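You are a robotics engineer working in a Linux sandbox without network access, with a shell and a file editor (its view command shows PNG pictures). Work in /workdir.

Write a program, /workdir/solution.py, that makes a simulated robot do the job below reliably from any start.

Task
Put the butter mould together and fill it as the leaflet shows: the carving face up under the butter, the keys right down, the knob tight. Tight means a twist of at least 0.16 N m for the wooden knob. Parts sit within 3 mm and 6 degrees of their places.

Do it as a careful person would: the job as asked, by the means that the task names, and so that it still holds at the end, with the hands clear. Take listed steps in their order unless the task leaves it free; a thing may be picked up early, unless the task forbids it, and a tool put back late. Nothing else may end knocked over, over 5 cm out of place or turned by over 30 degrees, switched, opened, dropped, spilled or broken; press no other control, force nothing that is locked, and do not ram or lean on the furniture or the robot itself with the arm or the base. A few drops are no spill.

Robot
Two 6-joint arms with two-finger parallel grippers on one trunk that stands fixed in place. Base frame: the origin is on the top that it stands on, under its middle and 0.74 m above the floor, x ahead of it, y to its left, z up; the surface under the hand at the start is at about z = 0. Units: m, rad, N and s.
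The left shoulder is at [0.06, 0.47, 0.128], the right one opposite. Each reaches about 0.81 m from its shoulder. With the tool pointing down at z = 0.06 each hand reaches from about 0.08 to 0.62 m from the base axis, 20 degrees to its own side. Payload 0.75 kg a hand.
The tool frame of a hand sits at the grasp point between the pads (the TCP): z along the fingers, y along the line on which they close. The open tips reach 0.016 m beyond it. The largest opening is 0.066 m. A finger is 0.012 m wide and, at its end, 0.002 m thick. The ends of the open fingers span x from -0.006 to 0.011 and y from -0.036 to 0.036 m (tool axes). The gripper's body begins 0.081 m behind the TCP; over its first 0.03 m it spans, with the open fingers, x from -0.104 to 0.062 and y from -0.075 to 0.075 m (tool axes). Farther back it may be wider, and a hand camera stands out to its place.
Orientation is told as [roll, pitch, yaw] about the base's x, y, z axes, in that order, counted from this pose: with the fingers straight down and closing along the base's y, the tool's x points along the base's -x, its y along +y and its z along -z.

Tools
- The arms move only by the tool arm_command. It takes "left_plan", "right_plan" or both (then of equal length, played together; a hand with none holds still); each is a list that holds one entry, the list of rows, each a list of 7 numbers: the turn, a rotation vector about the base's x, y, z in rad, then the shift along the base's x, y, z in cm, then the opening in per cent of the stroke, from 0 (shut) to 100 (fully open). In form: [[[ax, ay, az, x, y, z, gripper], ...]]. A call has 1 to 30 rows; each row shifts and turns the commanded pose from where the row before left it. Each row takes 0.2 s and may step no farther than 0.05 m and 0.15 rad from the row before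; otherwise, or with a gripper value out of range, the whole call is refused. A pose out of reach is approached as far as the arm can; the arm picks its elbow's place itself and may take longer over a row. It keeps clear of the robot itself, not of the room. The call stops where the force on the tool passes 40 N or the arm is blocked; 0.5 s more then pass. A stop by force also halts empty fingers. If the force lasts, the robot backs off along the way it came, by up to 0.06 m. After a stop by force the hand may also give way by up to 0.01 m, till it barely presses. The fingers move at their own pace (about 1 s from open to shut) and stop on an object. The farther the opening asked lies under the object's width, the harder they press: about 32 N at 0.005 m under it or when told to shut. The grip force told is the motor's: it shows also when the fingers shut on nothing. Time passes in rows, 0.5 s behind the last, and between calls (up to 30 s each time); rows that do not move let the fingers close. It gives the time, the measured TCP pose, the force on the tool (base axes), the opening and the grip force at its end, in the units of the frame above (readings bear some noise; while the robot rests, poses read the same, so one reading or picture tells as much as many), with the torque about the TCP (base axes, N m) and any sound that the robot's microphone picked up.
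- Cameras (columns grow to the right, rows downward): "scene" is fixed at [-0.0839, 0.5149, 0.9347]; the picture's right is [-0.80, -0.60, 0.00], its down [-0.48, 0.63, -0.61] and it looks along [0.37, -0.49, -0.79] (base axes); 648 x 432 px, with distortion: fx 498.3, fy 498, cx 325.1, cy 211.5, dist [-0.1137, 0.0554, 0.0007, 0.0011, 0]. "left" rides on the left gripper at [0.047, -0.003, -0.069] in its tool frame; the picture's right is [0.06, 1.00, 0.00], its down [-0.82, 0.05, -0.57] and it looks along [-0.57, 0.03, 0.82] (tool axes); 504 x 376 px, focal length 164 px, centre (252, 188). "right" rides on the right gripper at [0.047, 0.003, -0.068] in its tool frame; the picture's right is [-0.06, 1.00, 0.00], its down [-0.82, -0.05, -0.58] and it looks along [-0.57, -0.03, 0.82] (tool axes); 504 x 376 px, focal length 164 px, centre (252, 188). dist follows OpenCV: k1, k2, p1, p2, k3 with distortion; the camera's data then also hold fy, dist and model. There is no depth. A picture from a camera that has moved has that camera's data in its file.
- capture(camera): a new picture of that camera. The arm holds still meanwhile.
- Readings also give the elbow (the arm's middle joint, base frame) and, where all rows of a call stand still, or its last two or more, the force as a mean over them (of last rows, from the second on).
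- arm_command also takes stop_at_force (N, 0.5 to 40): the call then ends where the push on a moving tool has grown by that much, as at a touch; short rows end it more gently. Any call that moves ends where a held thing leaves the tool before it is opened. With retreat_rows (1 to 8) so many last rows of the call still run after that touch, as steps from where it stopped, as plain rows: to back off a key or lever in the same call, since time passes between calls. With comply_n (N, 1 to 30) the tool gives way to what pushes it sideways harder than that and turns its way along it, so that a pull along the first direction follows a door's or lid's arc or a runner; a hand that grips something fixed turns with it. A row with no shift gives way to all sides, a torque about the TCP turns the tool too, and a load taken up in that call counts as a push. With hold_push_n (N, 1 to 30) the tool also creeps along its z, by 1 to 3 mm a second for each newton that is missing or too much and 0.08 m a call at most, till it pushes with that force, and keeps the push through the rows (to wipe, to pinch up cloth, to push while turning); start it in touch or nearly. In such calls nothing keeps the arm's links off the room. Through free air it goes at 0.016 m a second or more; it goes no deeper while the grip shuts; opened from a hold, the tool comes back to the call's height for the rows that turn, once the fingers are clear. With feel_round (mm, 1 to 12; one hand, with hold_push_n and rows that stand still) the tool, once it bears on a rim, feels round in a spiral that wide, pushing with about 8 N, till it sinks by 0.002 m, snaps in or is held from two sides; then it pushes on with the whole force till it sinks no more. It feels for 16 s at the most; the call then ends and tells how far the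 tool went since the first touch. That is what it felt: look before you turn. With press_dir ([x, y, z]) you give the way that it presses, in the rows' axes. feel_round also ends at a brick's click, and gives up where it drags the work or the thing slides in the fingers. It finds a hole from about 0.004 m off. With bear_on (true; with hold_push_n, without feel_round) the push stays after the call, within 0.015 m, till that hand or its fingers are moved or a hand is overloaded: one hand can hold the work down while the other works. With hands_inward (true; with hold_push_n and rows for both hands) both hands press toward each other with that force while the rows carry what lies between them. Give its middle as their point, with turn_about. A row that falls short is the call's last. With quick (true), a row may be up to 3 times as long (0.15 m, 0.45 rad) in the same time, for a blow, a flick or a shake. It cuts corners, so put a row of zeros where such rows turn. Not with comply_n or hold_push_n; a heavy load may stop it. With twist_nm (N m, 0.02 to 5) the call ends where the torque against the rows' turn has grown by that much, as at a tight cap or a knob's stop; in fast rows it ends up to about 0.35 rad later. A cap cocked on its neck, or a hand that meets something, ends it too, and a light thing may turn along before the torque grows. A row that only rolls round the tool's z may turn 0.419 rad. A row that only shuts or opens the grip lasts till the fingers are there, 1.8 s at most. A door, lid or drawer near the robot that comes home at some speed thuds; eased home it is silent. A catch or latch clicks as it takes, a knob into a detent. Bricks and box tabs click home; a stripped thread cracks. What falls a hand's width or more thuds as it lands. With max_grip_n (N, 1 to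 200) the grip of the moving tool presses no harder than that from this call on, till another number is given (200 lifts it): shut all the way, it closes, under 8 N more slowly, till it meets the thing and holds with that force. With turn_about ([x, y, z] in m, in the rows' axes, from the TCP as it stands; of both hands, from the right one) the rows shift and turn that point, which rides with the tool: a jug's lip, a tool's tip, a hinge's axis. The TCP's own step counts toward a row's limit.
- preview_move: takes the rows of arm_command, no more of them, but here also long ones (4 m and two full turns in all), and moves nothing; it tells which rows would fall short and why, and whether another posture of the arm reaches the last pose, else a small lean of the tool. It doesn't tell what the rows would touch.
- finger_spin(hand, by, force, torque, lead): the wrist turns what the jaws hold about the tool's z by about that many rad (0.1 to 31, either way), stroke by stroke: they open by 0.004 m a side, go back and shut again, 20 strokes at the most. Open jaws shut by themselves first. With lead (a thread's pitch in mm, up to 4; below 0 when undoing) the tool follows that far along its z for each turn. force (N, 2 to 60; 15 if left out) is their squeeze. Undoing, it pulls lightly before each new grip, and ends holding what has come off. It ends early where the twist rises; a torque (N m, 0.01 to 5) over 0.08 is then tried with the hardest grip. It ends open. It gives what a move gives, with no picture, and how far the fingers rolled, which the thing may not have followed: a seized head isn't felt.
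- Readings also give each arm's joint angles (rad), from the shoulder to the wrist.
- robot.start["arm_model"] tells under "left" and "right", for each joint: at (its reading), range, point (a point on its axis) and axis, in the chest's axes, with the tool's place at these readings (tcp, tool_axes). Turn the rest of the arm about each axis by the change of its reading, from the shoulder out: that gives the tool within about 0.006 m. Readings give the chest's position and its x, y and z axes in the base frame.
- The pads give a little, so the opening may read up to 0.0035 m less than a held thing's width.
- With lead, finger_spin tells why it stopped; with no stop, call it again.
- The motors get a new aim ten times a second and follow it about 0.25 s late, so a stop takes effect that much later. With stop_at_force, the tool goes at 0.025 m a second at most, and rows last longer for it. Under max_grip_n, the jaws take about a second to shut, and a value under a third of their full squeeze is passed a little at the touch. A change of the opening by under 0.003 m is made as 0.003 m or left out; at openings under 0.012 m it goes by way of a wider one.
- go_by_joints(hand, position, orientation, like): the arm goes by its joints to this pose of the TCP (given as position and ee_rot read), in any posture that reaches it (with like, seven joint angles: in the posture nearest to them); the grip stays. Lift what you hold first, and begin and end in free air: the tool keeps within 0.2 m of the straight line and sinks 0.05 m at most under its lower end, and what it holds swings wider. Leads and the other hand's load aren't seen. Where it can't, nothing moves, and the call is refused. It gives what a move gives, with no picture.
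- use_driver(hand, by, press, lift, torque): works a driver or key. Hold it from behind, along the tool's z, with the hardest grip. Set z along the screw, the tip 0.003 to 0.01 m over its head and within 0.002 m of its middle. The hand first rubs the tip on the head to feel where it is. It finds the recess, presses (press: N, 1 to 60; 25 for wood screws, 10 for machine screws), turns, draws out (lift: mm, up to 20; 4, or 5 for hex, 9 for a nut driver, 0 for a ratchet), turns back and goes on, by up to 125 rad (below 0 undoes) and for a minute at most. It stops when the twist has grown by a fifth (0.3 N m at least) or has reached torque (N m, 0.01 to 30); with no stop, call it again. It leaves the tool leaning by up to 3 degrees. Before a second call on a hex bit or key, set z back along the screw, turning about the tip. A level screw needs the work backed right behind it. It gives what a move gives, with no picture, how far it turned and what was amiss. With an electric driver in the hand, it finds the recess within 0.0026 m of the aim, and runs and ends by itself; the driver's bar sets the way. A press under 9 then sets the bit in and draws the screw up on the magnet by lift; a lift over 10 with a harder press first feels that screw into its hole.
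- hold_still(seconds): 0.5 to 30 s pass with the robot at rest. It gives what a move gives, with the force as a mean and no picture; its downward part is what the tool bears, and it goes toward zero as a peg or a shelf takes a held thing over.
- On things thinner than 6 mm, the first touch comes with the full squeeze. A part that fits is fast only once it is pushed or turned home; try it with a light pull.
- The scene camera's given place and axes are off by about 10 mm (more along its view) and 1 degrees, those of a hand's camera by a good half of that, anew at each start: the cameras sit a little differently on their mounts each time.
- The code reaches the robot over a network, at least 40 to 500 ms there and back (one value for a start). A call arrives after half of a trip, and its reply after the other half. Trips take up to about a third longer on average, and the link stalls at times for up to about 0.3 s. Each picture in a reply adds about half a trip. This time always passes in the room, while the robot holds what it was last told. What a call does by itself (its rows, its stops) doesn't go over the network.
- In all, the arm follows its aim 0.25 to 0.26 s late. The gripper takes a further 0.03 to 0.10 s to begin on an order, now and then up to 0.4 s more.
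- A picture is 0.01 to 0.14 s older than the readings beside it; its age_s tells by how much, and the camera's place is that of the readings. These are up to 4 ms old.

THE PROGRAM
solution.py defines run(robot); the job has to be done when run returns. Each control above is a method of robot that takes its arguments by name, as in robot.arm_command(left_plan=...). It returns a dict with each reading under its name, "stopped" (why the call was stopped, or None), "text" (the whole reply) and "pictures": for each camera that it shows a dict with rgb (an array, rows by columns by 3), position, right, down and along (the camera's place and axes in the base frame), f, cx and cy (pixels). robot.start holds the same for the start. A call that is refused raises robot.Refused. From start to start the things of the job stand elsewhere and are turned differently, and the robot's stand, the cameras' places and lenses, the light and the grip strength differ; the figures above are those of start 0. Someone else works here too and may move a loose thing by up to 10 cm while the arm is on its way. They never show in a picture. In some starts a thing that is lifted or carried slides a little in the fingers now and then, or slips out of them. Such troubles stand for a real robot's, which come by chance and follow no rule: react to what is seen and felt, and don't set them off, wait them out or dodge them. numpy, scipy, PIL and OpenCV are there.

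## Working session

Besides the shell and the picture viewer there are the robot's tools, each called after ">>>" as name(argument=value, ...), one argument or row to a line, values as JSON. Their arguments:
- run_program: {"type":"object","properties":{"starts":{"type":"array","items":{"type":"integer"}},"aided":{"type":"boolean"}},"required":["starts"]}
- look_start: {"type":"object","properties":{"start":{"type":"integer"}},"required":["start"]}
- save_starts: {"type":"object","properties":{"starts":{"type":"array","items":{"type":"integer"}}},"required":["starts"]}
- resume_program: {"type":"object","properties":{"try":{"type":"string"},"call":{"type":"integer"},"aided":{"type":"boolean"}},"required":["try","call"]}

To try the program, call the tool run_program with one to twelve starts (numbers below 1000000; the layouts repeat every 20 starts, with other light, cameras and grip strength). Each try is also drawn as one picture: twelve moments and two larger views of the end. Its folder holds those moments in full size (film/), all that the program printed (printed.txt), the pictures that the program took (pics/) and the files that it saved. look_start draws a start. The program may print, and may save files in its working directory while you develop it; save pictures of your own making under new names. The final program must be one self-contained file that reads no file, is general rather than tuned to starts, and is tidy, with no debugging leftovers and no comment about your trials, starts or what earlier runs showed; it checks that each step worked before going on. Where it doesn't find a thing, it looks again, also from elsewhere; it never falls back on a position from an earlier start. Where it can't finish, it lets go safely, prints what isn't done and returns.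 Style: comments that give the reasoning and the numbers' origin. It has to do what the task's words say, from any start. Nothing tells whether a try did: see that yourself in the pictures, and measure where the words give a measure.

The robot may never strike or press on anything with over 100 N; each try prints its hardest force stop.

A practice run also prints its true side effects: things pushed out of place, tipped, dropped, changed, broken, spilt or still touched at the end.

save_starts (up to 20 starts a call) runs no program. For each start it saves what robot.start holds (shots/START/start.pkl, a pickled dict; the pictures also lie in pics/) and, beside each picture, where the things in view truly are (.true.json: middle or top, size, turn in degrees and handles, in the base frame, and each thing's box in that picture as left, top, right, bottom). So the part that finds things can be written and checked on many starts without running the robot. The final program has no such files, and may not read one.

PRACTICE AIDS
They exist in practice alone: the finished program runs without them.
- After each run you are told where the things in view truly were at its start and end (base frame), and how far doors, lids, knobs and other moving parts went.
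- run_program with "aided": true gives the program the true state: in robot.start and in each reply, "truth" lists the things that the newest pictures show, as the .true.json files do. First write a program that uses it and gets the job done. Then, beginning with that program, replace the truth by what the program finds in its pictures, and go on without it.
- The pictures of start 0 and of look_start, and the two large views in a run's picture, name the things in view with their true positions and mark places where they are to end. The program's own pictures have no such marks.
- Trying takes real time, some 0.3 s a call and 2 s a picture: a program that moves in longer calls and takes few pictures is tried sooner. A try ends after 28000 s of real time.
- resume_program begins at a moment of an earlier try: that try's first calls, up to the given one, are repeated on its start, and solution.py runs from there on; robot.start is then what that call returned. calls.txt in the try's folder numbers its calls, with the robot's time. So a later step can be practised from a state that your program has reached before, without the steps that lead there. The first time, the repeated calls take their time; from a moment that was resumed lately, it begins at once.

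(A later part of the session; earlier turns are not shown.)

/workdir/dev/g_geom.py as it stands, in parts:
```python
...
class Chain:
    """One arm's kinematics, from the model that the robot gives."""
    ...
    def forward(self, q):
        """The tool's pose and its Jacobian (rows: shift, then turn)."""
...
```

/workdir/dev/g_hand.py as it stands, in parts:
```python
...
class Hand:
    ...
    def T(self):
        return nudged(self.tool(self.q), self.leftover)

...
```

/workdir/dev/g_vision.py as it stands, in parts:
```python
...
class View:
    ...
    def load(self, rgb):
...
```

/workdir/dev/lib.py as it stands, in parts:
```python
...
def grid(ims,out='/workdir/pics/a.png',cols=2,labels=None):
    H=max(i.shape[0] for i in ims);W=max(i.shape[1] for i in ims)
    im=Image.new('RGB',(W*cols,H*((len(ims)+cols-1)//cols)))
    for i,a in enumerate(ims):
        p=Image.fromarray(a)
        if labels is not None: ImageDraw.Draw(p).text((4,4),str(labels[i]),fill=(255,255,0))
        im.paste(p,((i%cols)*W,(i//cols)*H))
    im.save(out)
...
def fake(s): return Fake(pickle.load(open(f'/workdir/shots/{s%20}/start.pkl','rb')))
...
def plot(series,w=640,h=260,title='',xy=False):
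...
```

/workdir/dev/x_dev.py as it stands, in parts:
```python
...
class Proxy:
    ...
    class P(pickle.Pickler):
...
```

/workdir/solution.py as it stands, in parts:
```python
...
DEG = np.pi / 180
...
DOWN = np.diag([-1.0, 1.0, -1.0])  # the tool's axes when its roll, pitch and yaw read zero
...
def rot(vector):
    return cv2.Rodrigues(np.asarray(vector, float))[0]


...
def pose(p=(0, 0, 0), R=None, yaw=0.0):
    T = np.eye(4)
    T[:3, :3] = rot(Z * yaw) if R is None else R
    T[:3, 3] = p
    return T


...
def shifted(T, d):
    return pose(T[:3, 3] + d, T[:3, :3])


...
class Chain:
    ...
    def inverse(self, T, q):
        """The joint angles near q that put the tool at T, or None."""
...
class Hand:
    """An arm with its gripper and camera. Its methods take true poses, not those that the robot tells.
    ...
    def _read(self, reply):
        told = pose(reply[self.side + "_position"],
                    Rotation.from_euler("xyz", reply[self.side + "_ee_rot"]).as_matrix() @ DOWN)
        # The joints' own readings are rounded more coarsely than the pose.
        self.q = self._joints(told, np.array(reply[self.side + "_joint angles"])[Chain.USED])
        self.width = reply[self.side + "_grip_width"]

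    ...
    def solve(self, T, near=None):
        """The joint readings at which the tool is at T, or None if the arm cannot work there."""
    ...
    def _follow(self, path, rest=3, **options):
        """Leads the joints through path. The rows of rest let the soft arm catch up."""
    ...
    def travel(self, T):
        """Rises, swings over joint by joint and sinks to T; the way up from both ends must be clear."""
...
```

>>> run_program(
  starts=[1],
  aided=true,
)

```text
start 1: the program ran to its end; ended at 309 s after 215 calls; force stops 0; side effects: none; picture: runs/017_start1/film.png
truly, at the start (base frame, m): mould plinth middle [0.335, 0.015, 0.011], turned -90.0 degrees; end board middle [0.302, 0.25, 0.045], turned -90.0 degrees; side board middle [0.262, 0.38, 0.041], turned -90.0 degrees; end board middle [0.302, 0.18, 0.045], turned -90.0 degrees; side board middle [0.347, 0.38, 0.041], turned -90.0 degrees; walnut key middle [0.25, -0.155, 0.046], turned -90.0 degrees; walnut key middle [0.25, -0.215, 0.046], turned -90.0 degrees; walnut key middle [0.25, -0.275, 0.046], turned -90.0 degrees; walnut key middle [0.25, -0.335, 0.046], turned -90.0 degrees; carved block middle [0.453, 0.277, 0.016], turned 24.0 degrees; butter block middle [0.365, -0.195, 0.029], turned -90.0 degrees; presser plate middle [0.334, -0.331, 0.032], turned -70.0 degrees; wooden knob middle [0.472, -0.26, 0.027], turned -90.0 degrees; butter board middle [0.362, -0.28, 0.016], turned -90.0 degrees; mould board middle [0.362, 0.31, 0.011], turned -90.0 degrees; butter mould leaflet middle [0.636, 0.022, 0.133], turned -90.0 degrees
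truly, at the end (base frame, m): mould plinth middle [0.335, 0.015, 0.011], turned -90.0 degrees; end board middle [0.302, 0.25, 0.045], turned -90.0 degrees; side board middle [0.262, 0.38, 0.041], turned -90.0 degrees; end board middle [0.302, 0.18, 0.045], turned -90.0 degrees; side board middle [0.347, 0.38, 0.041], turned -90.0 degrees; walnut key middle [0.25, -0.155, 0.046], turned -90.0 degrees; walnut key middle [0.25, -0.215, 0.046], turned -90.0 degrees; walnut key middle [0.25, -0.275, 0.046], turned -90.0 degrees; walnut key middle [0.25, -0.335, 0.046], turned -90.0 degrees; carved block middle [0.453, 0.277, 0.016], turned 24.0 degrees; butter block middle [0.365, -0.195, 0.029], turned -90.0 degrees; presser plate middle [0.334, -0.331, 0.032], turned -70.0 degrees; wooden knob middle [0.472, -0.26, 0.027], turned -90.0 degrees; butter board middle [0.362, -0.28, 0.016], turned -90.0 degrees; butter mould leaflet middle [0.636, 0.022, 0.133], turned -90.0 degrees; mould board middle [0.362, 0.31, 0.011], turned -90.0 degrees
```

```bash
cd /workdir; cat > /tmp/v.py <<'E'
exec(open('/workdir/dev/lib.py').read())
ims=[]
log,start=pickle.load(open(f'runs/017_start1/log.pkl','rb'));ch=Chain(start,'left')
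Q=np.array([e['q'] for e in log])*1000;Jr=np.array([e['j'] for e in log])[:,Chain.USED]*1000
tau=np.array([ch.forward(e['q'])[1].T@np.r_[e['F'],e['M']] for e in log]);P=np.array([e['p'] for e in log])*1000;A=np.cumsum([e['step'] for e in log],0)*1000
ims.append(plot([Jr[:,j]-Jr[0,j] for j in (1,2,4)],1900,300,'joints 1,2,4'))
ims.append(plot([tau[:,j] for j in (1,2,4)],1900,300,'tau 1,2,4'))
ims.append(plot([*(P-P[0]).T,A[:,1]],1900,300,'xyz, aim y'))
grid(ims,cols=1)
print(log[60]['text'][:1500])
E
python3 /tmp/v.py
```

```text
t: 100.3
left_position: [0.3348, -0.0427, 0.1411]
left_ee_rot: [0.007, -0.368, -1.569]
left_contact_force: [3.1, -4.6, 0.6]
left_wrist_torque: [0.13, 0.05, -0.02]
left_grip_width: 0.066
left_grasp_force: 0.1
left_joint angles: [1.016, 0.602, 0.0, 1.016, 0.195, 1.21, -0.593]
left_elbow: [0.175, 0.2839, 0.3419]
right_position: [0.2574, -0.4721, 0.2274]
right_ee_rot: [0.017, -0.012, -0.002]
right_contact_force: [0.7, 0.1, 0.3]
right_wrist_torque: [0.04, 0.01, 0.0]
right_grip_width: 0.066
right_grasp_force: 0.0
right_joint angles: [-0.03, -0.545, 0.0, 2.077, 0.019, 1.599, -0.028]
right_elbow: [-0.0449, -0.467, 0.415]
left joints allow a turn about the tool's z of: [2.443, -3.665]
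chest position: [0.0, -0.0001, 0.1281]
chest axes: [[1.0, 0.0, 0.0], [0.0, 1.0, 0.0], [0.0, 0.0, 1.0]]
```

View /workdir/pics/a.png

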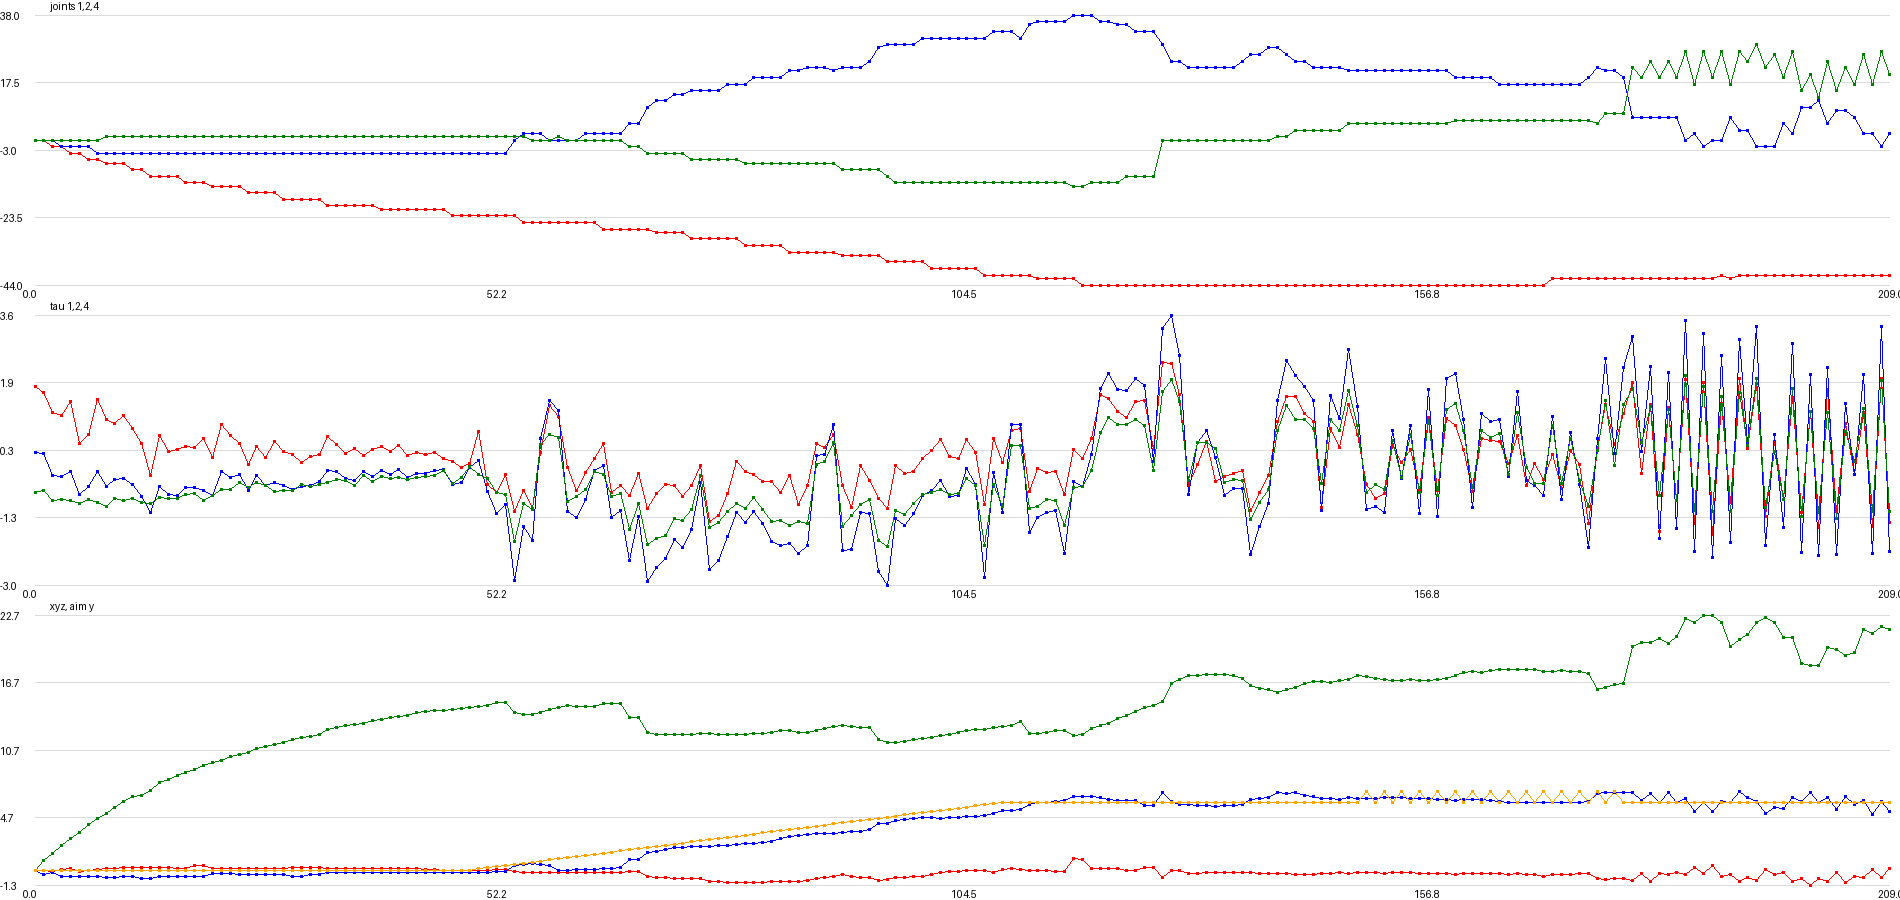

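```bash
cd /workdir; python3 - <<'E'
exec(open('/workdir/dev/lib.py').read())
for s in range(6):
    st=fake(s).start;print(st['left_position'],st['left_ee_rot'],st['right_position'],st['right_ee_rot'])
E
cat > dev/x_id.py <<'E'
import pickle
def run(robot):
    H=Hand(robot,'left'),Hand(robot,'right');log=[]
    for h in H:
        p=[0.26,h.sign*0.47,0.22];r=robot.go_by_joints(hand=h.side,position=p,orientation=[0,0,0]);h._read(r);h.aim=h.chain.inverse(pose(p,DOWN),h.q);h.PLAY=np.zeros(6)
        if h.sign>0: print(r['text'][:260].replace('\n',' | '))
    def raw(h,path,rest=1):
        h.sag=np.zeros(6);h._follow(path,rest);h.sag=np.zeros(6)
    for h in H:
        for x,y,z,yaw,tilt in((.26,.47,.15,0,0),(.3,.25,.15,-90,15),(.45,.3,.14,-60,0),(.335,.05,.14,-90,10),(.335,-.05,.14,-90,25),(.335,-.13,.14,-90,38),(.335,0,.14,90,30),(.2,.15,.14,0,0)):
            T=pose([x,h.sign*y,z],rot(X*-h.sign*tilt*DEG)@rot(Z*h.sign*yaw*DEG)@DOWN);h.sag=np.zeros(6);h.travel(shifted(T,0.03*Z));q0=h.solve(T)
            for sg in (np.ones(6),-np.ones(6),np.array([1,1,-1,1,-1,1]),-np.array([1,1,-1,1,-1,1])):
                raw(h,[q0-sg*0.05,q0-sg*0.05,q0-sg*0.05,q0-sg*0.04,q0-sg*0.03,q0-sg*0.02,q0-sg*0.01,q0])
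                log.append(dict(side=h.side,aim=h.aim.copy(),q=h.q.copy(),sg=sg))
        h.sag=np.zeros(6);h.travel(pose([0.26,h.sign*0.47,0.22],DOWN))
    pickle.dump((log,robot.start),open('log.pkl','wb'))
E
python3 - <<'E'
s=''.join(open(f'/workdir/dev/{p}.py').read() for p in ['g_geom','g_shape','g_models','g_vision','g_hand','x_id'])
open('/workdir/solution.py','w').write(s)
E
```

```text
[0.351, 0.0481, 0.2157] [0.012, 0.007, -0.002] [0.3208, -0.2691, 0.2801] [-0.005, 0.005, 0.0]
[0.3241, 0.1427, 0.2417] [0.009, 0.007, -0.002] [0.3354, -0.1116, 0.2155] [-0.01, 0.01, 0.0]
[0.3212, 0.149, 0.2172] [0.007, 0.007, 0.0] [0.3301, -0.1265, 0.2167] [-0.009, 0.007, 0.0]
[0.3246, 0.1428, 0.2542] [0.01, 0.009, -0.002] [0.3286, -0.1324, 0.2166] [-0.01, 0.007, 0.0]
[0.3109, 0.1714, 0.288] [0.009, 0.007, 0.0] [0.3407, -0.0964, 0.216] [-0.01, 0.005, 0.0]
[0.3591, 0.2149, 0.2172] [0.009, 0.008, -0.002] [0.3407, -0.0952, 0.2167] [-0.007, 0.005, 0.0]
```

>>> run_program(
  starts=[1,2,15],
  aided=true,
)

```text
start 1: the program ran to its end; ended at 289 s after 86 calls; force stops 0; side effects: none; picture: runs/018_start1/film.png
truly, at the start (base frame, m): mould plinth middle [0.335, 0.015, 0.011], turned -90.0 degrees; end board middle [0.302, 0.25, 0.045], turned -90.0 degrees; side board middle [0.262, 0.38, 0.041], turned -90.0 degrees; end board middle [0.302, 0.18, 0.045], turned -90.0 degrees; side board middle [0.347, 0.38, 0.041], turned -90.0 degrees; walnut key middle [0.25, -0.155, 0.046], turned -90.0 degrees; walnut key middle [0.25, -0.215, 0.046], turned -90.0 degrees; walnut key middle [0.25, -0.275, 0.046], turned -90.0 degrees; walnut key middle [0.25, -0.335, 0.046], turned -90.0 degrees; carved block middle [0.453, 0.277, 0.016], turned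 24.0 degrees; butter block middle [0.365, -0.195, 0.029], turned -90.0 degrees; presser plate middle [0.334, -0.331, 0.032], turned -70.0 degrees; wooden knob middle [0.472, -0.26, 0.027], turned -90.0 degrees; butter board middle [0.362, -0.28, 0.016], turned -90.0 degrees; mould board middle [0.362, 0.31, 0.011], turned -90.0 degrees; butter mould leaflet middle [0.636, 0.022, 0.133], turned -90.0 degrees
truly, at the end (base frame, m): mould plinth middle [0.335, 0.015, 0.011], turned -90.0 degrees; end board middle [0.302, 0.25, 0.045], turned -90.0 degrees; side board middle [0.262, 0.38, 0.041], turned -90.0 degrees; end board middle [0.302, 0.18, 0.045], turned -90.0 degrees; side board middle [0.347, 0.38, 0.041], turned -90.0 degrees; walnut key middle [0.25, -0.155, 0.046], turned -90.0 degrees; walnut key middle [0.25, -0.215, 0.046], turned -90.0 degrees; walnut key middle [0.25, -0.275, 0.046], turned -90.0 degrees; walnut key middle [0.25, -0.335, 0.046], turned -90.0 degrees; carved block middle [0.453, 0.277, 0.016], turned 24.0 degrees; butter block middle [0.365, -0.195, 0.029], turned -90.0 degrees; presser plate middle [0.334, -0.331, 0.032], turned -70.0 degrees; wooden knob middle [0.472, -0.26, 0.027], turned -90.0 degrees; mould board middle [0.362, 0.31, 0.011], turned -90.0 degrees; butter board middle [0.362, -0.28, 0.016], turned -90.0 degrees
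t: 2.0 | left_position: [0.2618, 0.4688, 0.2166] | left_ee_rot: [-0.002, 0.023, 0.002] | left_contact_force: [6.1, -1.3, 2.9] | left_wrist_torque: [-0.05, 0.1, 0.02] | left_grip_width: 0.066 | left_grasp_force: 0.0 | left_joint angles: [0.003, -0.508, 0.0, 2.087, 0.002, 1.5

start 2: the program ran to its end; ended at 262 s after 86 calls; force stops 0; side effects: none; picture: runs/018_start2/film.png
truly, at the start (base frame, m): mould plinth middle [0.335, 0.015, 0.011], turned -90.0 degrees; end board middle [0.305, 0.32, 0.045], turned 179.0 degrees; side board middle [0.262, 0.38, 0.041], turned -90.0 degrees; end board middle [0.302, 0.18, 0.045], turned -90.0 degrees; side board middle [0.347, 0.38, 0.041], turned -90.0 degrees; walnut key middle [0.251, -0.155, 0.046], turned -90.0 degrees; walnut key middle [0.25, -0.215, 0.046], turned -90.0 degrees; walnut key middle [0.25, -0.275, 0.046], turned -90.0 degrees; walnut key middle [0.25, -0.335, 0.046], turned -90.0 degrees; carved block middle [0.481, 0.382, 0.016], turned -49.0 degrees; butter block middle [0.365, -0.195, 0.029], turned -90.0 degrees; presser plate middle [0.459, -0.379, 0.032], turned -164.0 degrees; wooden knob middle [0.44, -0.26, 0.027], turned 25.0 degrees; butter board middle [0.362, -0.28, 0.016], turned -90.0 degrees; mould board middle [0.362, 0.31, 0.011], turned -90.0 degrees; butter mould leaflet middle [0.635, 0.015, 0.133], turned -90.0 degrees
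truly, at the end (base frame, m): mould plinth middle [0.335, 0.015, 0.011], turned -90.0 degrees; end board middle [0.305, 0.32, 0.045], turned 179.0 degrees; side board middle [0.262, 0.38, 0.041], turned -90.0 degrees; end board middle [0.302, 0.18, 0.045], turned -90.0 degrees; side board middle [0.347, 0.38, 0.041], turned -90.0 degrees; walnut key middle [0.251, -0.155, 0.046], turned -90.0 degrees; walnut key middle [0.25, -0.215, 0.046], turned -90.0 degrees; walnut key middle [0.25, -0.275, 0.046], turned -90.0 degrees; walnut key middle [0.25, -0.335, 0.046], turned -90.0 degrees; carved block middle [0.481, 0.382, 0.016], turned -49.0 degrees; butter block middle [0.365, -0.195, 0.029], turned -90.0 degrees; presser plate middle [0.459, -0.379, 0.032], turned -164.0 degrees; wooden knob middle [0.44, -0.26, 0.027], turned 25.0 degrees; mould board middle [0.362, 0.31, 0.011], turned -90.0 degrees; butter board middle [0.362, -0.28, 0.016], turned -90.0 degrees
t: 1.8 | left_position: [0.2621, 0.4687, 0.217] | left_ee_rot: [0.003, 0.018, -0.002] | left_contact_force: [5.6, -1.3, 3.3] | left_wrist_torque: [-0.02, 0.06, 0.06] | left_grip_width: 0.066 | left_grasp_force: 0.2 | left_joint angles: [0.01, -0.508, 0.0, 2.087, -0.003, 1.5

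start 15: the program ran to its end; ended at 271 s after 86 calls; force stops 0; side effects: none; picture: runs/018_start15/film.png
truly, at the start (base frame, m): mould plinth middle [0.335, 0.065, 0.011], turned -90.0 degrees; end board middle [0.302, 0.3, 0.045], turned -90.0 degrees; side board middle [0.262, 0.43, 0.041], turned -90.0 degrees; end board middle [0.302, 0.23, 0.045], turned -90.0 degrees; side board middle [0.347, 0.43, 0.041], turned -90.0 degrees; walnut key middle [0.251, -0.105, 0.046], turned -90.0 degrees; walnut key middle [0.25, -0.165, 0.046], turned -90.0 degrees; walnut key middle [0.25, -0.225, 0.046], turned -90.0 degrees; walnut key middle [0.25, -0.285, 0.046], turned -90.0 degrees; carved block middle [0.499, 0.428, 0.016], turned -57.0 degrees; butter block middle [0.393, -0.087, 0.029], turned 180.0 degrees; presser plate middle [0.328, -0.394, 0.032], turned -164.0 degrees; wooden knob middle [0.442, -0.22, 0.027], turned -108.0 degrees; butter board middle [0.362, -0.23, 0.016], turned -90.0 degrees; mould board middle [0.362, 0.36, 0.011], turned -90.0 degrees; butter mould leaflet middle [0.638, 0.076, 0.133], turned -90.0 degrees
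truly, at the end (base frame, m): mould plinth middle [0.335, 0.065, 0.011], turned -90.0 degrees; end board middle [0.302, 0.3, 0.045], turned -90.0 degrees; side board middle [0.262, 0.43, 0.041], turned -90.0 degrees; end board middle [0.302, 0.23, 0.045], turned -90.0 degrees; side board middle [0.347, 0.43, 0.041], turned -90.0 degrees; walnut key middle [0.251, -0.105, 0.046], turned -90.0 degrees; walnut key middle [0.25, -0.165, 0.046], turned -90.0 degrees; walnut key middle [0.25, -0.225, 0.046], turned -90.0 degrees; walnut key middle [0.25, -0.285, 0.046], turned -90.0 degrees; carved block middle [0.499, 0.428, 0.016], turned -57.0 degrees; butter block middle [0.393, -0.087, 0.029], turned 180.0 degrees; presser plate middle [0.328, -0.394, 0.032], turned -164.0 degrees; wooden knob middle [0.442, -0.22, 0.027], turned -108.0 degrees; mould board middle [0.362, 0.36, 0.011], turned -90.0 degrees; butter board middle [0.362, -0.23, 0.016], turned -90.0 degrees
t: 1.9 | left_position: [0.2611, 0.4692, 0.2169] | left_ee_rot: [0.002, 0.021, 0.002] | left_contact_force: [4.7, -1.1, 3.1] | left_wrist_torque: [0.05, 0.24, 0.05] | left_grip_width: 0.066 | left_grasp_force: 0.0 | left_joint angles: [0.007, -0.511, 0.0, 2.089, -0.002, 1.5
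```

```bash
cd /workdir; cat > /tmp/v.py <<'E'
exec(open('/workdir/dev/lib.py').read())
np.set_printoptions(precision=0)
for r in (1,2,15):
    log,start=pickle.load(open(f'runs/018_start{r}/log.pkl','rb'))
    for side in('left','right'):
        L=[e for e in log if e['side']==side];E=np.array([e['aim']-e['q'] for e in L]).reshape(-1,4,6)*1000;S=np.array([e['sg'] for e in L]).reshape(-1,4,6)
        sag=E.mean(1);play=(E*S).mean(1);res=E-sag[:,None]-play[:,None]*S
        print(r,side,'sag',sag.mean(0),'sd',sag.std(0),'play',play.mean(0),'sd',play.std(0),'res',res.std((0,1))*1.41,'\n    shoulder sag',sag[:,1],'play',play[:,1],' elbow sag',sag[:,2],'play',play[:,2])
E
python3 /tmp/v.py
```

```text
1 left sag [  1. -20.  -7.   1.  -2.   1.] sd [2. 6. 4. 1. 2. 3.] play [ 2. 19.  7.  3.  4.  2.] sd [2. 4. 2. 1. 2. 2.] res [3. 3. 6. 3. 5. 4.] 
    shoulder sag [-11. -15. -24. -25. -24. -25. -26. -14.] play [11. 16. 20. 19. 24. 25. 19. 19.]  elbow sag [ -4.  -4.  -1.  -7. -11. -13.  -5. -10.] play [6. 9. 7. 8. 9. 6. 2. 9.]
1 right sag [  3. -22.  -3.  -0.  -3.   3.] sd [2. 8. 3. 1. 3. 2.] play [ 2. 15.  6.  3.  6.  1.] sd [1. 4. 2. 1. 2. 1.] res [2. 2. 4. 2. 4. 2.] 
    shoulder sag [ -9. -14. -23. -24. -29. -33. -27. -15.] play [ 9. 10. 14. 16. 19. 21. 16. 13.]  elbow sag [-4. -6. -3. -4. -6.  1.  1. -6.] play [10.  7.  6.  4.  7.  5.  4.  7.]
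2 left sag [  2. -21.  -7.   1.   1.   2.] sd [1. 6. 3. 2. 2. 2.] play [ 3. 18.  7.  3.  3.  1.] sd [1. 3. 1. 1. 2. 1.] res [1. 2. 3. 2. 2. 2.] 
    shoulder sag [ -9. -17. -23. -22. -27. -29. -25. -16.] play [12. 16. 18. 20. 21. 23. 20. 15.]  elbow sag [ -5.  -4.  -4. -11. -10. -12.  -5.  -8.] play [6. 8. 8. 7. 9. 7. 7. 6.]
2 right sag [  1. -22.  -6.   1.  -1.   1.] sd [1. 7. 2. 1. 2. 1.] play [ 2. 18.  7.  3.  4.  3.] sd [1. 4. 2. 1. 1. 1.] res [1. 2. 4. 3. 4. 3.] 
    shoulder sag [ -9. -16. -24. -26. -28. -32. -25. -16.] play [11. 15. 19. 20. 23. 21. 21. 16.]  elbow sag [ -6.  -6.  -4.  -5.  -8.  -6.  -5. -10.] play [ 9.  8.  7.  8.  6.  3. 10.  8.]
15 left sag [  2. -22.  -2.   1.  -4.   2.] sd [1. 7. 3. 1. 1. 1.] play [ 2. 18.  5.  3.  6.  3.] sd [1. 4. 3. 1. 1. 1.] res [3. 3. 7. 3. 4. 5.] 
    shoulder sag [-10. -15. -23. -25. -31. -32. -26. -18.] play [15. 12. 16. 18. 22. 25. 20. 15.]  elbow sag [-3. -3. -2. -2.  5. -1. -3. -4.] play [8. 3. 8. 8. 4. 3. 8. 2.]
15 right sag [  2. -22.  -3.   2.  -3.   1.] sd [1. 8. 4. 1. 3. 2.] play [ 2. 19.  5.  2.  3.  2.] sd [1. 4. 2. 2. 2. 2.] res [4. 6. 6. 2. 4. 4.] 
    shoulder sag [ -6. -17. -23. -28. -32. -32. -24. -15.] play [12. 14. 21. 20. 22. 22. 22. 17.]  elbow sag [-7. -3. -4.  0.  3. -1. -7. -9.] play [5. 5. 8. 4. 1. 5. 8. 6.]
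```

```bash
cd /workdir && ls . dev runs | head -150 && wc -l dev/g_*.py dev/x_dev.py dev/lib.py
```

```text
.:
all.txt
dev
pics
runs
shots
solution.py
start0

dev:
base0.py
build.py
c1.py
c2.py
g_bench.py
g_geom.py
g_hand.py
g_job.py
g_models.py
g_shape.py
g_vision.py
lay.py
lib.py
mounts.pkl
sheet.py
show.py
t1.py
t10.py
t11.py
t2.py
t3.py
t4.py
t5.py
t6.py
t7.py
t8.py
t9.py
viewT.pkl
x_dev.py
x_id.py
x_survey.py

runs:
002_start18
003_start18
004_start18
005_start15
006_start1
006_start15
006_start3
007_start1
007_start15
007_start18
008_start1
009_start1
010_start1
011_start1
012_start1
013_start0
013_start1
013_start2
013_start3
013_start4
013_start5
013_start6
013_start7
013_start8
013_start9
014_start1
014_start15
014_start9
015_start1
015_start15
015_start9
016_start1
016_start2
017_start1
018_start1
018_start15
018_start2
  175 dev/g_bench.py
  110 dev/g_geom.py
  235 dev/g_hand.py
  133 dev/g_job.py
   60 dev/g_models.py
  135 dev/g_shape.py
  212 dev/g_vision.py
   76 dev/x_dev.py
  106 dev/lib.py
 1242 total
```

```bash
cd /workdir && cat dev/g_geom.py dev/g_shape.py dev/g_models.py
```

```text
import copy

import cv2
import numpy as np
from scipy.linalg import block_diag
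from scipy.spatial import ConvexHull
from scipy.spatial.transform import Rotation

MM = 1e-3
DEG = np.pi / 180
X, Y, Z = np.eye(3)
DOWN = np.diag([-1.0, 1.0, -1.0])  # the tool's axes when its roll, pitch and yaw read zero


# ---------------------------------------------------------------- poses (4 x 4 matrices)

def rot(vector):
    return cv2.Rodrigues(np.asarray(vector, float))[0]


def rotvec(R):
    return Rotation.from_matrix(R).as_rotvec()


def pose(p=(0, 0, 0), R=None, yaw=0.0):
    T = np.eye(4)
    T[:3, :3] = rot(Z * yaw) if R is None else R
    T[:3, 3] = p
    return T


def inv(T):
    return pose(-T[:3, :3].T @ T[:3, 3], T[:3, :3].T)


def apply(T, points):
    return np.asarray(points) @ T[:3, :3].T + T[:3, 3]


def nudged(T, step):
    """T shifted by step[:3] and turned about its own origin by step[3:], in the outer axes."""
    return pose(T[:3, 3] + step[:3], rot(step[3:]) @ T[:3, :3])


def shifted(T, d):
    return pose(T[:3, 3] + d, T[:3, :3])


def gap(A, B):
    """The step for which nudged(B, step) is A."""
    return np.r_[A[:3, 3] - B[:3, 3], rotvec(A[:3, :3] @ B[:3, :3].T)]


def yaw_of(T):
    return np.arctan2(T[1, 0], T[0, 0])


def wrap(angle, period=2 * np.pi):
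    return (angle + period / 2) % period - period / 2


def unit(v):
    return v / np.linalg.norm(v, axis=-1, keepdims=True)


def norm(v):
    return float(np.linalg.norm(v))


def spread(shift, turn, axes=np.eye(3)):
    """A pose's covariance from standard deviations in mm and degrees: one number, or one for each axis."""
    both = np.kron(np.eye(2), axes)
    return both * np.r_[np.ones(3) * shift * MM, np.ones(3) * turn * DEG] ** 2 @ both.T


class Chain:
    """One arm's kinematics, from the model that the robot gives."""
    USED = [0, 1, 3, 4, 5, 6]  # the third of the seven listed joints has no travel

    def __init__(self, start, side):
        model = start["arm_model"][side]
        chest = np.array([0, 0, start["chest position"][2]])
        self.at = np.array(model["at"])[self.USED]
        self.range = np.array(model["range"])[self.USED]
        self.point = np.array(model["point"])[self.USED] + chest
        self.axis = unit(np.array(model["axis"])[self.USED])
        axes = Rotation.from_matrix(np.array(model["tool_axes"]).T).as_matrix()
        self.tool = pose(model["tcp"] + chest, axes)

    def forward(self, q):
        """The tool's pose and its Jacobian (rows: shift, then turn)."""
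        T, axes, points = np.eye(4), [], []
        for a, c, angle in zip(self.axis, self.point, q - self.at):
            axes.append(T[:3, :3] @ a)
            points.append(apply(T, c))
            R = rot(a * angle)
            T = T @ pose(c - R @ c, R)
        T = T @ self.tool
        return T, np.c_[np.cross(axes, T[:3, 3] - points), axes].T

    def inverse(self, T, q):
        """The joint angles near q that put the tool at T, or None."""
        for _ in range(25):
            now, J = self.forward(q)
            miss = gap(T, now)
            if norm(miss[:3]) < 1e-5 and norm(miss[3:]) < 1e-4:
                return q
            step = np.linalg.solve(J.T @ J + 1e-5 * np.eye(6), J.T @ miss)
            q = q + step * min(1.0, 0.35 / np.abs(step).max())
        return None


# ---------------------------------------------------------------- shapes

def box(x, y, z):
    """The corners of a box, in mm; a single number stands for that much to either side."""
    spans = [(-s, s) if np.isscalar(s) else s for s in (x, y, z)]
    return np.array([[a, b, c] for a in spans[0] for b in spans[1] for c in spans[2]], float)


def slab(outline, half):
    """An outline of (x, z) points, drawn out along y."""
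    return np.array([[x, y, z] for x, z in outline for y in (-half, half)], float)


def turned(profile, sides=24):
    """A turned piece from (radius, z) points."""
    angles = np.arange(sides) * 2 * np.pi / sides
    return np.array([[r * np.cos(a), r * np.sin(a), z] for r, z in profile for a in angles])


def rounded(x, y, radius, levels):
    """A plate with round corners; levels are (inset, z) pairs."""
    angles = np.linspace(0, np.pi / 2, 5)
    return np.array([[sx * (x - radius + (radius - inset) * np.cos(a)),
                      sy * (y - radius + (radius - inset) * np.sin(a)), z]
                     for inset, z in levels for sx in (-1, 1) for sy in (-1, 1) for a in angles])


def rectangle(x, y, z):
    c = box(x, y, (z, z))[[0, 2, 6, 4]]
    return [(c[i], c[(i + 1) % 4]) for i in range(4)]


class Solid:
    """A convex piece: the points x with normal . x + offset <= 0 for all its faces."""

    def __init__(self, corners):
        self.hull = ConvexHull(corners)
        planes = np.unique(self.hull.equations.round(7), axis=0)
        self.normal, self.offset = planes[:, :3], planes[:, 3]
        self.centre = corners.mean(0)
        self.radius = np.linalg.norm(corners - self.centre, axis=1).max()

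    def depth(self, points):
        """How far inside the points lie (below zero: at least that far outside)."""
        return -(points @ self.normal.T + self.offset).max(1)

    def edges(self):
        h = self.hull
        for i, neighbours in enumerate(h.neighbors):
            for k, j in enumerate(neighbours):
                if j > i and h.equations[i, :3] @ h.equations[j, :3] < 0.99999:
                    a, b = h.points[np.delete(h.simplices[i], k)]
                    yield a, b, h.equations[i, :3], h.equations[j, :3]

    def hides(self, eye, points):
        """Which lines of sight pass through the piece, shrunk a little so that it spares its own edges."""
        ray = points - eye
        along = np.clip(ray @ (self.centre - eye) / (ray * ray).sum(1), 0, 1)
        near = np.linalg.norm(eye + along[:, None] * ray - self.centre, axis=1) < self.radius
        if near.any():
            slope = ray[near] @ self.normal.T + 1e-12
            cut = -(self.normal @ eye + self.offset + 0.1 * MM) / slope
            enter = np.where(slope < 0, cut, 0).max(1)
            leave = np.where(slope > 0, cut, 1).min(1)
            near[near] = np.maximum(enter, 0) < np.minimum(leave, 1)
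        return near


class Shape:
    """A rigid thing made of convex pieces (mm), with a point on each mm of its edges.

    marks are edges that lie in an upward face: the rim of a shallow slot, a sheet of paper.
    """

    def __init__(self, *pieces, marks=()):
        self.solids = [Solid(p * MM) for p in pieces]
        corners = np.vstack(pieces) * MM
        self.centre = (corners.min(0) + corners.max(0)) / 2
        self.radius = np.linalg.norm(corners - self.centre, axis=1).max()
        runs = [self._run(a * MM, b * MM, Z, Z, 1.0) for a, b in marks]
        for solid in self.solids:
            others = [s for s in self.solids if s is not solid]
            for a, b, n1, n2 in solid.edges():
                # Where faces meet at under 40 degrees, the edge shows only as an outline.
                run = self._run(a, b, n1, n2, float(n1 @ n2 < np.cos(40 * DEG)))
                # An edge is gone where another piece lies against one of its faces.
                free = np.ones(len(run), bool)
                for face, other_face in ((n1, n2), (n2, n1)):
                    probe = run[:, :3] + 0.05 * MM * (face - unit(other_face - face * (n1 @ n2)))
                    for other in others:
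                        free &= other.depth(probe) < 0
                runs.append(run[free])
        table = np.vstack(runs)
        self.points, self.steps, self.n1, self.n2 = (table[:, i:i + 3] for i in (0, 3, 6, 9))
        self.crease = table[:, 12] > 0
        self.probes = np.vstack([self.points[::3], [s.centre for s in self.solids]])  # for collision tests

    @staticmethod
    def _run(a, b, n1, n2, crease):
        count = max(1, round(norm(b - a) / MM))
        points = a + np.outer((np.arange(count) + 0.5) / count, b - a)
        return np.c_[points, np.tile(np.r_[(b - a) / count, n1, n2, crease], (count, 1))]

    def depth(self, points):
        return np.max([s.depth(points) for s in self.solids], axis=0)

    def hides(self, eye, points):
        hidden = np.zeros(len(points), bool)
        for solid in self.solids:
            hidden |= solid.hides(eye, points)
        return hidden


class Body:
    """A shape at a pose in the base frame."""

    def __init__(self, shape, T, name=""):
        self.shape, self.T, self.name = shape, T, name

    def hides(self, eye, points):
        back = inv(self.T)
        return self.shape.hides(apply(back, eye), apply(back, points))

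    def depth(self, points):
        return self.shape.depth(apply(inv(self.T), points))


def clearance(a, b):
    """About how far apart two bodies are; below zero, how deep they run into each other."""
    apart = norm(apply(a.T, a.shape.centre) - apply(b.T, b.shape.centre)) - a.shape.radius - b.shape.radius
    if apart > 0.03:
        return apart
    return -max(p.depth(apply(q.T, q.shape.probes)).max() for p, q in ((a, b), (b, a)))


# ---------------------------------------------------------------- the kit
# Sizes in mm, measured in close pictures. Each part's origin is the middle of its underside,
# and its axes are those that it has in the finished mould, whose length runs along y.

SLOT_Y = 59.0
PLINTH = Shape(box(90, 110, (0, 22)),
               marks=[e for s in (-1, 1) for e in rectangle(28.6, (s * SLOT_Y - 9.6, s * SLOT_Y + 9.6), 22)])


def _end_board():
    pieces = [box(28, 9, (0, 70))]
    for s in (-1, 1):
        z = (29, 50)
        pieces += [box((s * 28, s * 39), 9, z), box((s * 55, s * 64), 9, z),
                   box((s * 39, s * 55), (4, 9), z), box((s * 39, s * 55), (-9, -4), z)]
    return Shape(*pieces)


def _side_board():
    pieces = [box(6, 90, (0, 20)), box(6, 90, (43, 62)), box(6, 49.4, (20, 43))]
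    return Shape(*pieces, *[box(6, (s * 68.6, s * 90), (20, 43)) for s in (-1, 1)])


END_BOARD, SIDE_BOARD = _end_board(), _side_board()
KEY = Shape(slab([(-9.5, 0), (3, 0), (5, 35), (-9.5, 35)], 3.5),
            slab([(-9.5, 35), (9.5, 35), (9.5, 66.5), (8, 70), (4, 72), (-9.5, 72)], 3.5))
BLOCK = Shape(box(27.3, 49.4, (0, 12)))
BUTTER = Shape(rounded(26, 48, 4, [(4, 0), (1.2, 1.2), (0, 4), (0, 34), (1.2, 36.8), (4, 38)]))
PRESSER = Shape(box(27, 49, (0, 10.8)), turned([(11, 10.8), (11, 34)]), turned([(4, 34), (4, 44)], 12))
KNOB = Shape(turned([(10, 0), (10, 13)]), turned([(10, 13), (17, 17), (18, 22), (18, 28), (16, 32), (10, 33)]))
# One tray holds the side boards between rails; the other has holders for the keys and a sheet of paper.
RAILS = [(-100, 70), (-15, 70)]
HOLDERS = [(-112.3, y) for y in (125.1, 65.1, 5.1, -54.9)]
_TRAY = rounded(165, 175, 10, [(0, 0), (0, 10)])
MOULD_TRAY = Shape(_TRAY, *[box((x + s * 6.5, x + s * 13), (y - 40, y + 40), (10, 22))
                            for x, y in RAILS for s in (-1, 1)])
BUTTER_TRAY = Shape(_TRAY, *[box((x - 15.2, x + 8.7), (y - 9.7, y + 9.7), (10, 32)) for x, y in HOLDERS],
                    marks=rectangle((-40, 45.7), (24.4, 150.5), 10))
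LEAFLET = Shape(slab([(0, 0), (124, 265), (193, 0)], 210))


# The gripper, in the tool's axes. The fingers were measured in the hands' pictures, with y counted
# from their gripping faces; they lean inward and touch a thing only with the last few mm.
TIP = np.array([3.2, 0, 16.3]) * MM  # between the middles of the fingers' ends
STROKE = 66 * MM


def _fingers(*pieces):
    return [Shape(*[np.vstack(p) * [1, s, 1] for p in pieces]) for s in (-1, 1)]


_END = box((-1.7, 8.2), (0, 1.55), (16.3, 16.3))
FINGERTIPS = _fingers([_END, box((-18.3, 17.4), (4.5, 22.1), (-30, -30))])
FINGERS = _fingers([_END, box((-29, 23.4), (7.5, 35.4), (-60, -60))],
                   [box((-22, 21), (6, 27), (-40, -40)), box((-29, 26), (7, 45), (-47, -80))])
# The gripper's body as the robot's description gives it, and a 42 mm housing behind the camera's lens.
PALM = Shape(box((-104, 62), 75, (-160, -81)),
             slab([(64, -57), (30, -81), (43, -100), (77, -76)], 24))
```

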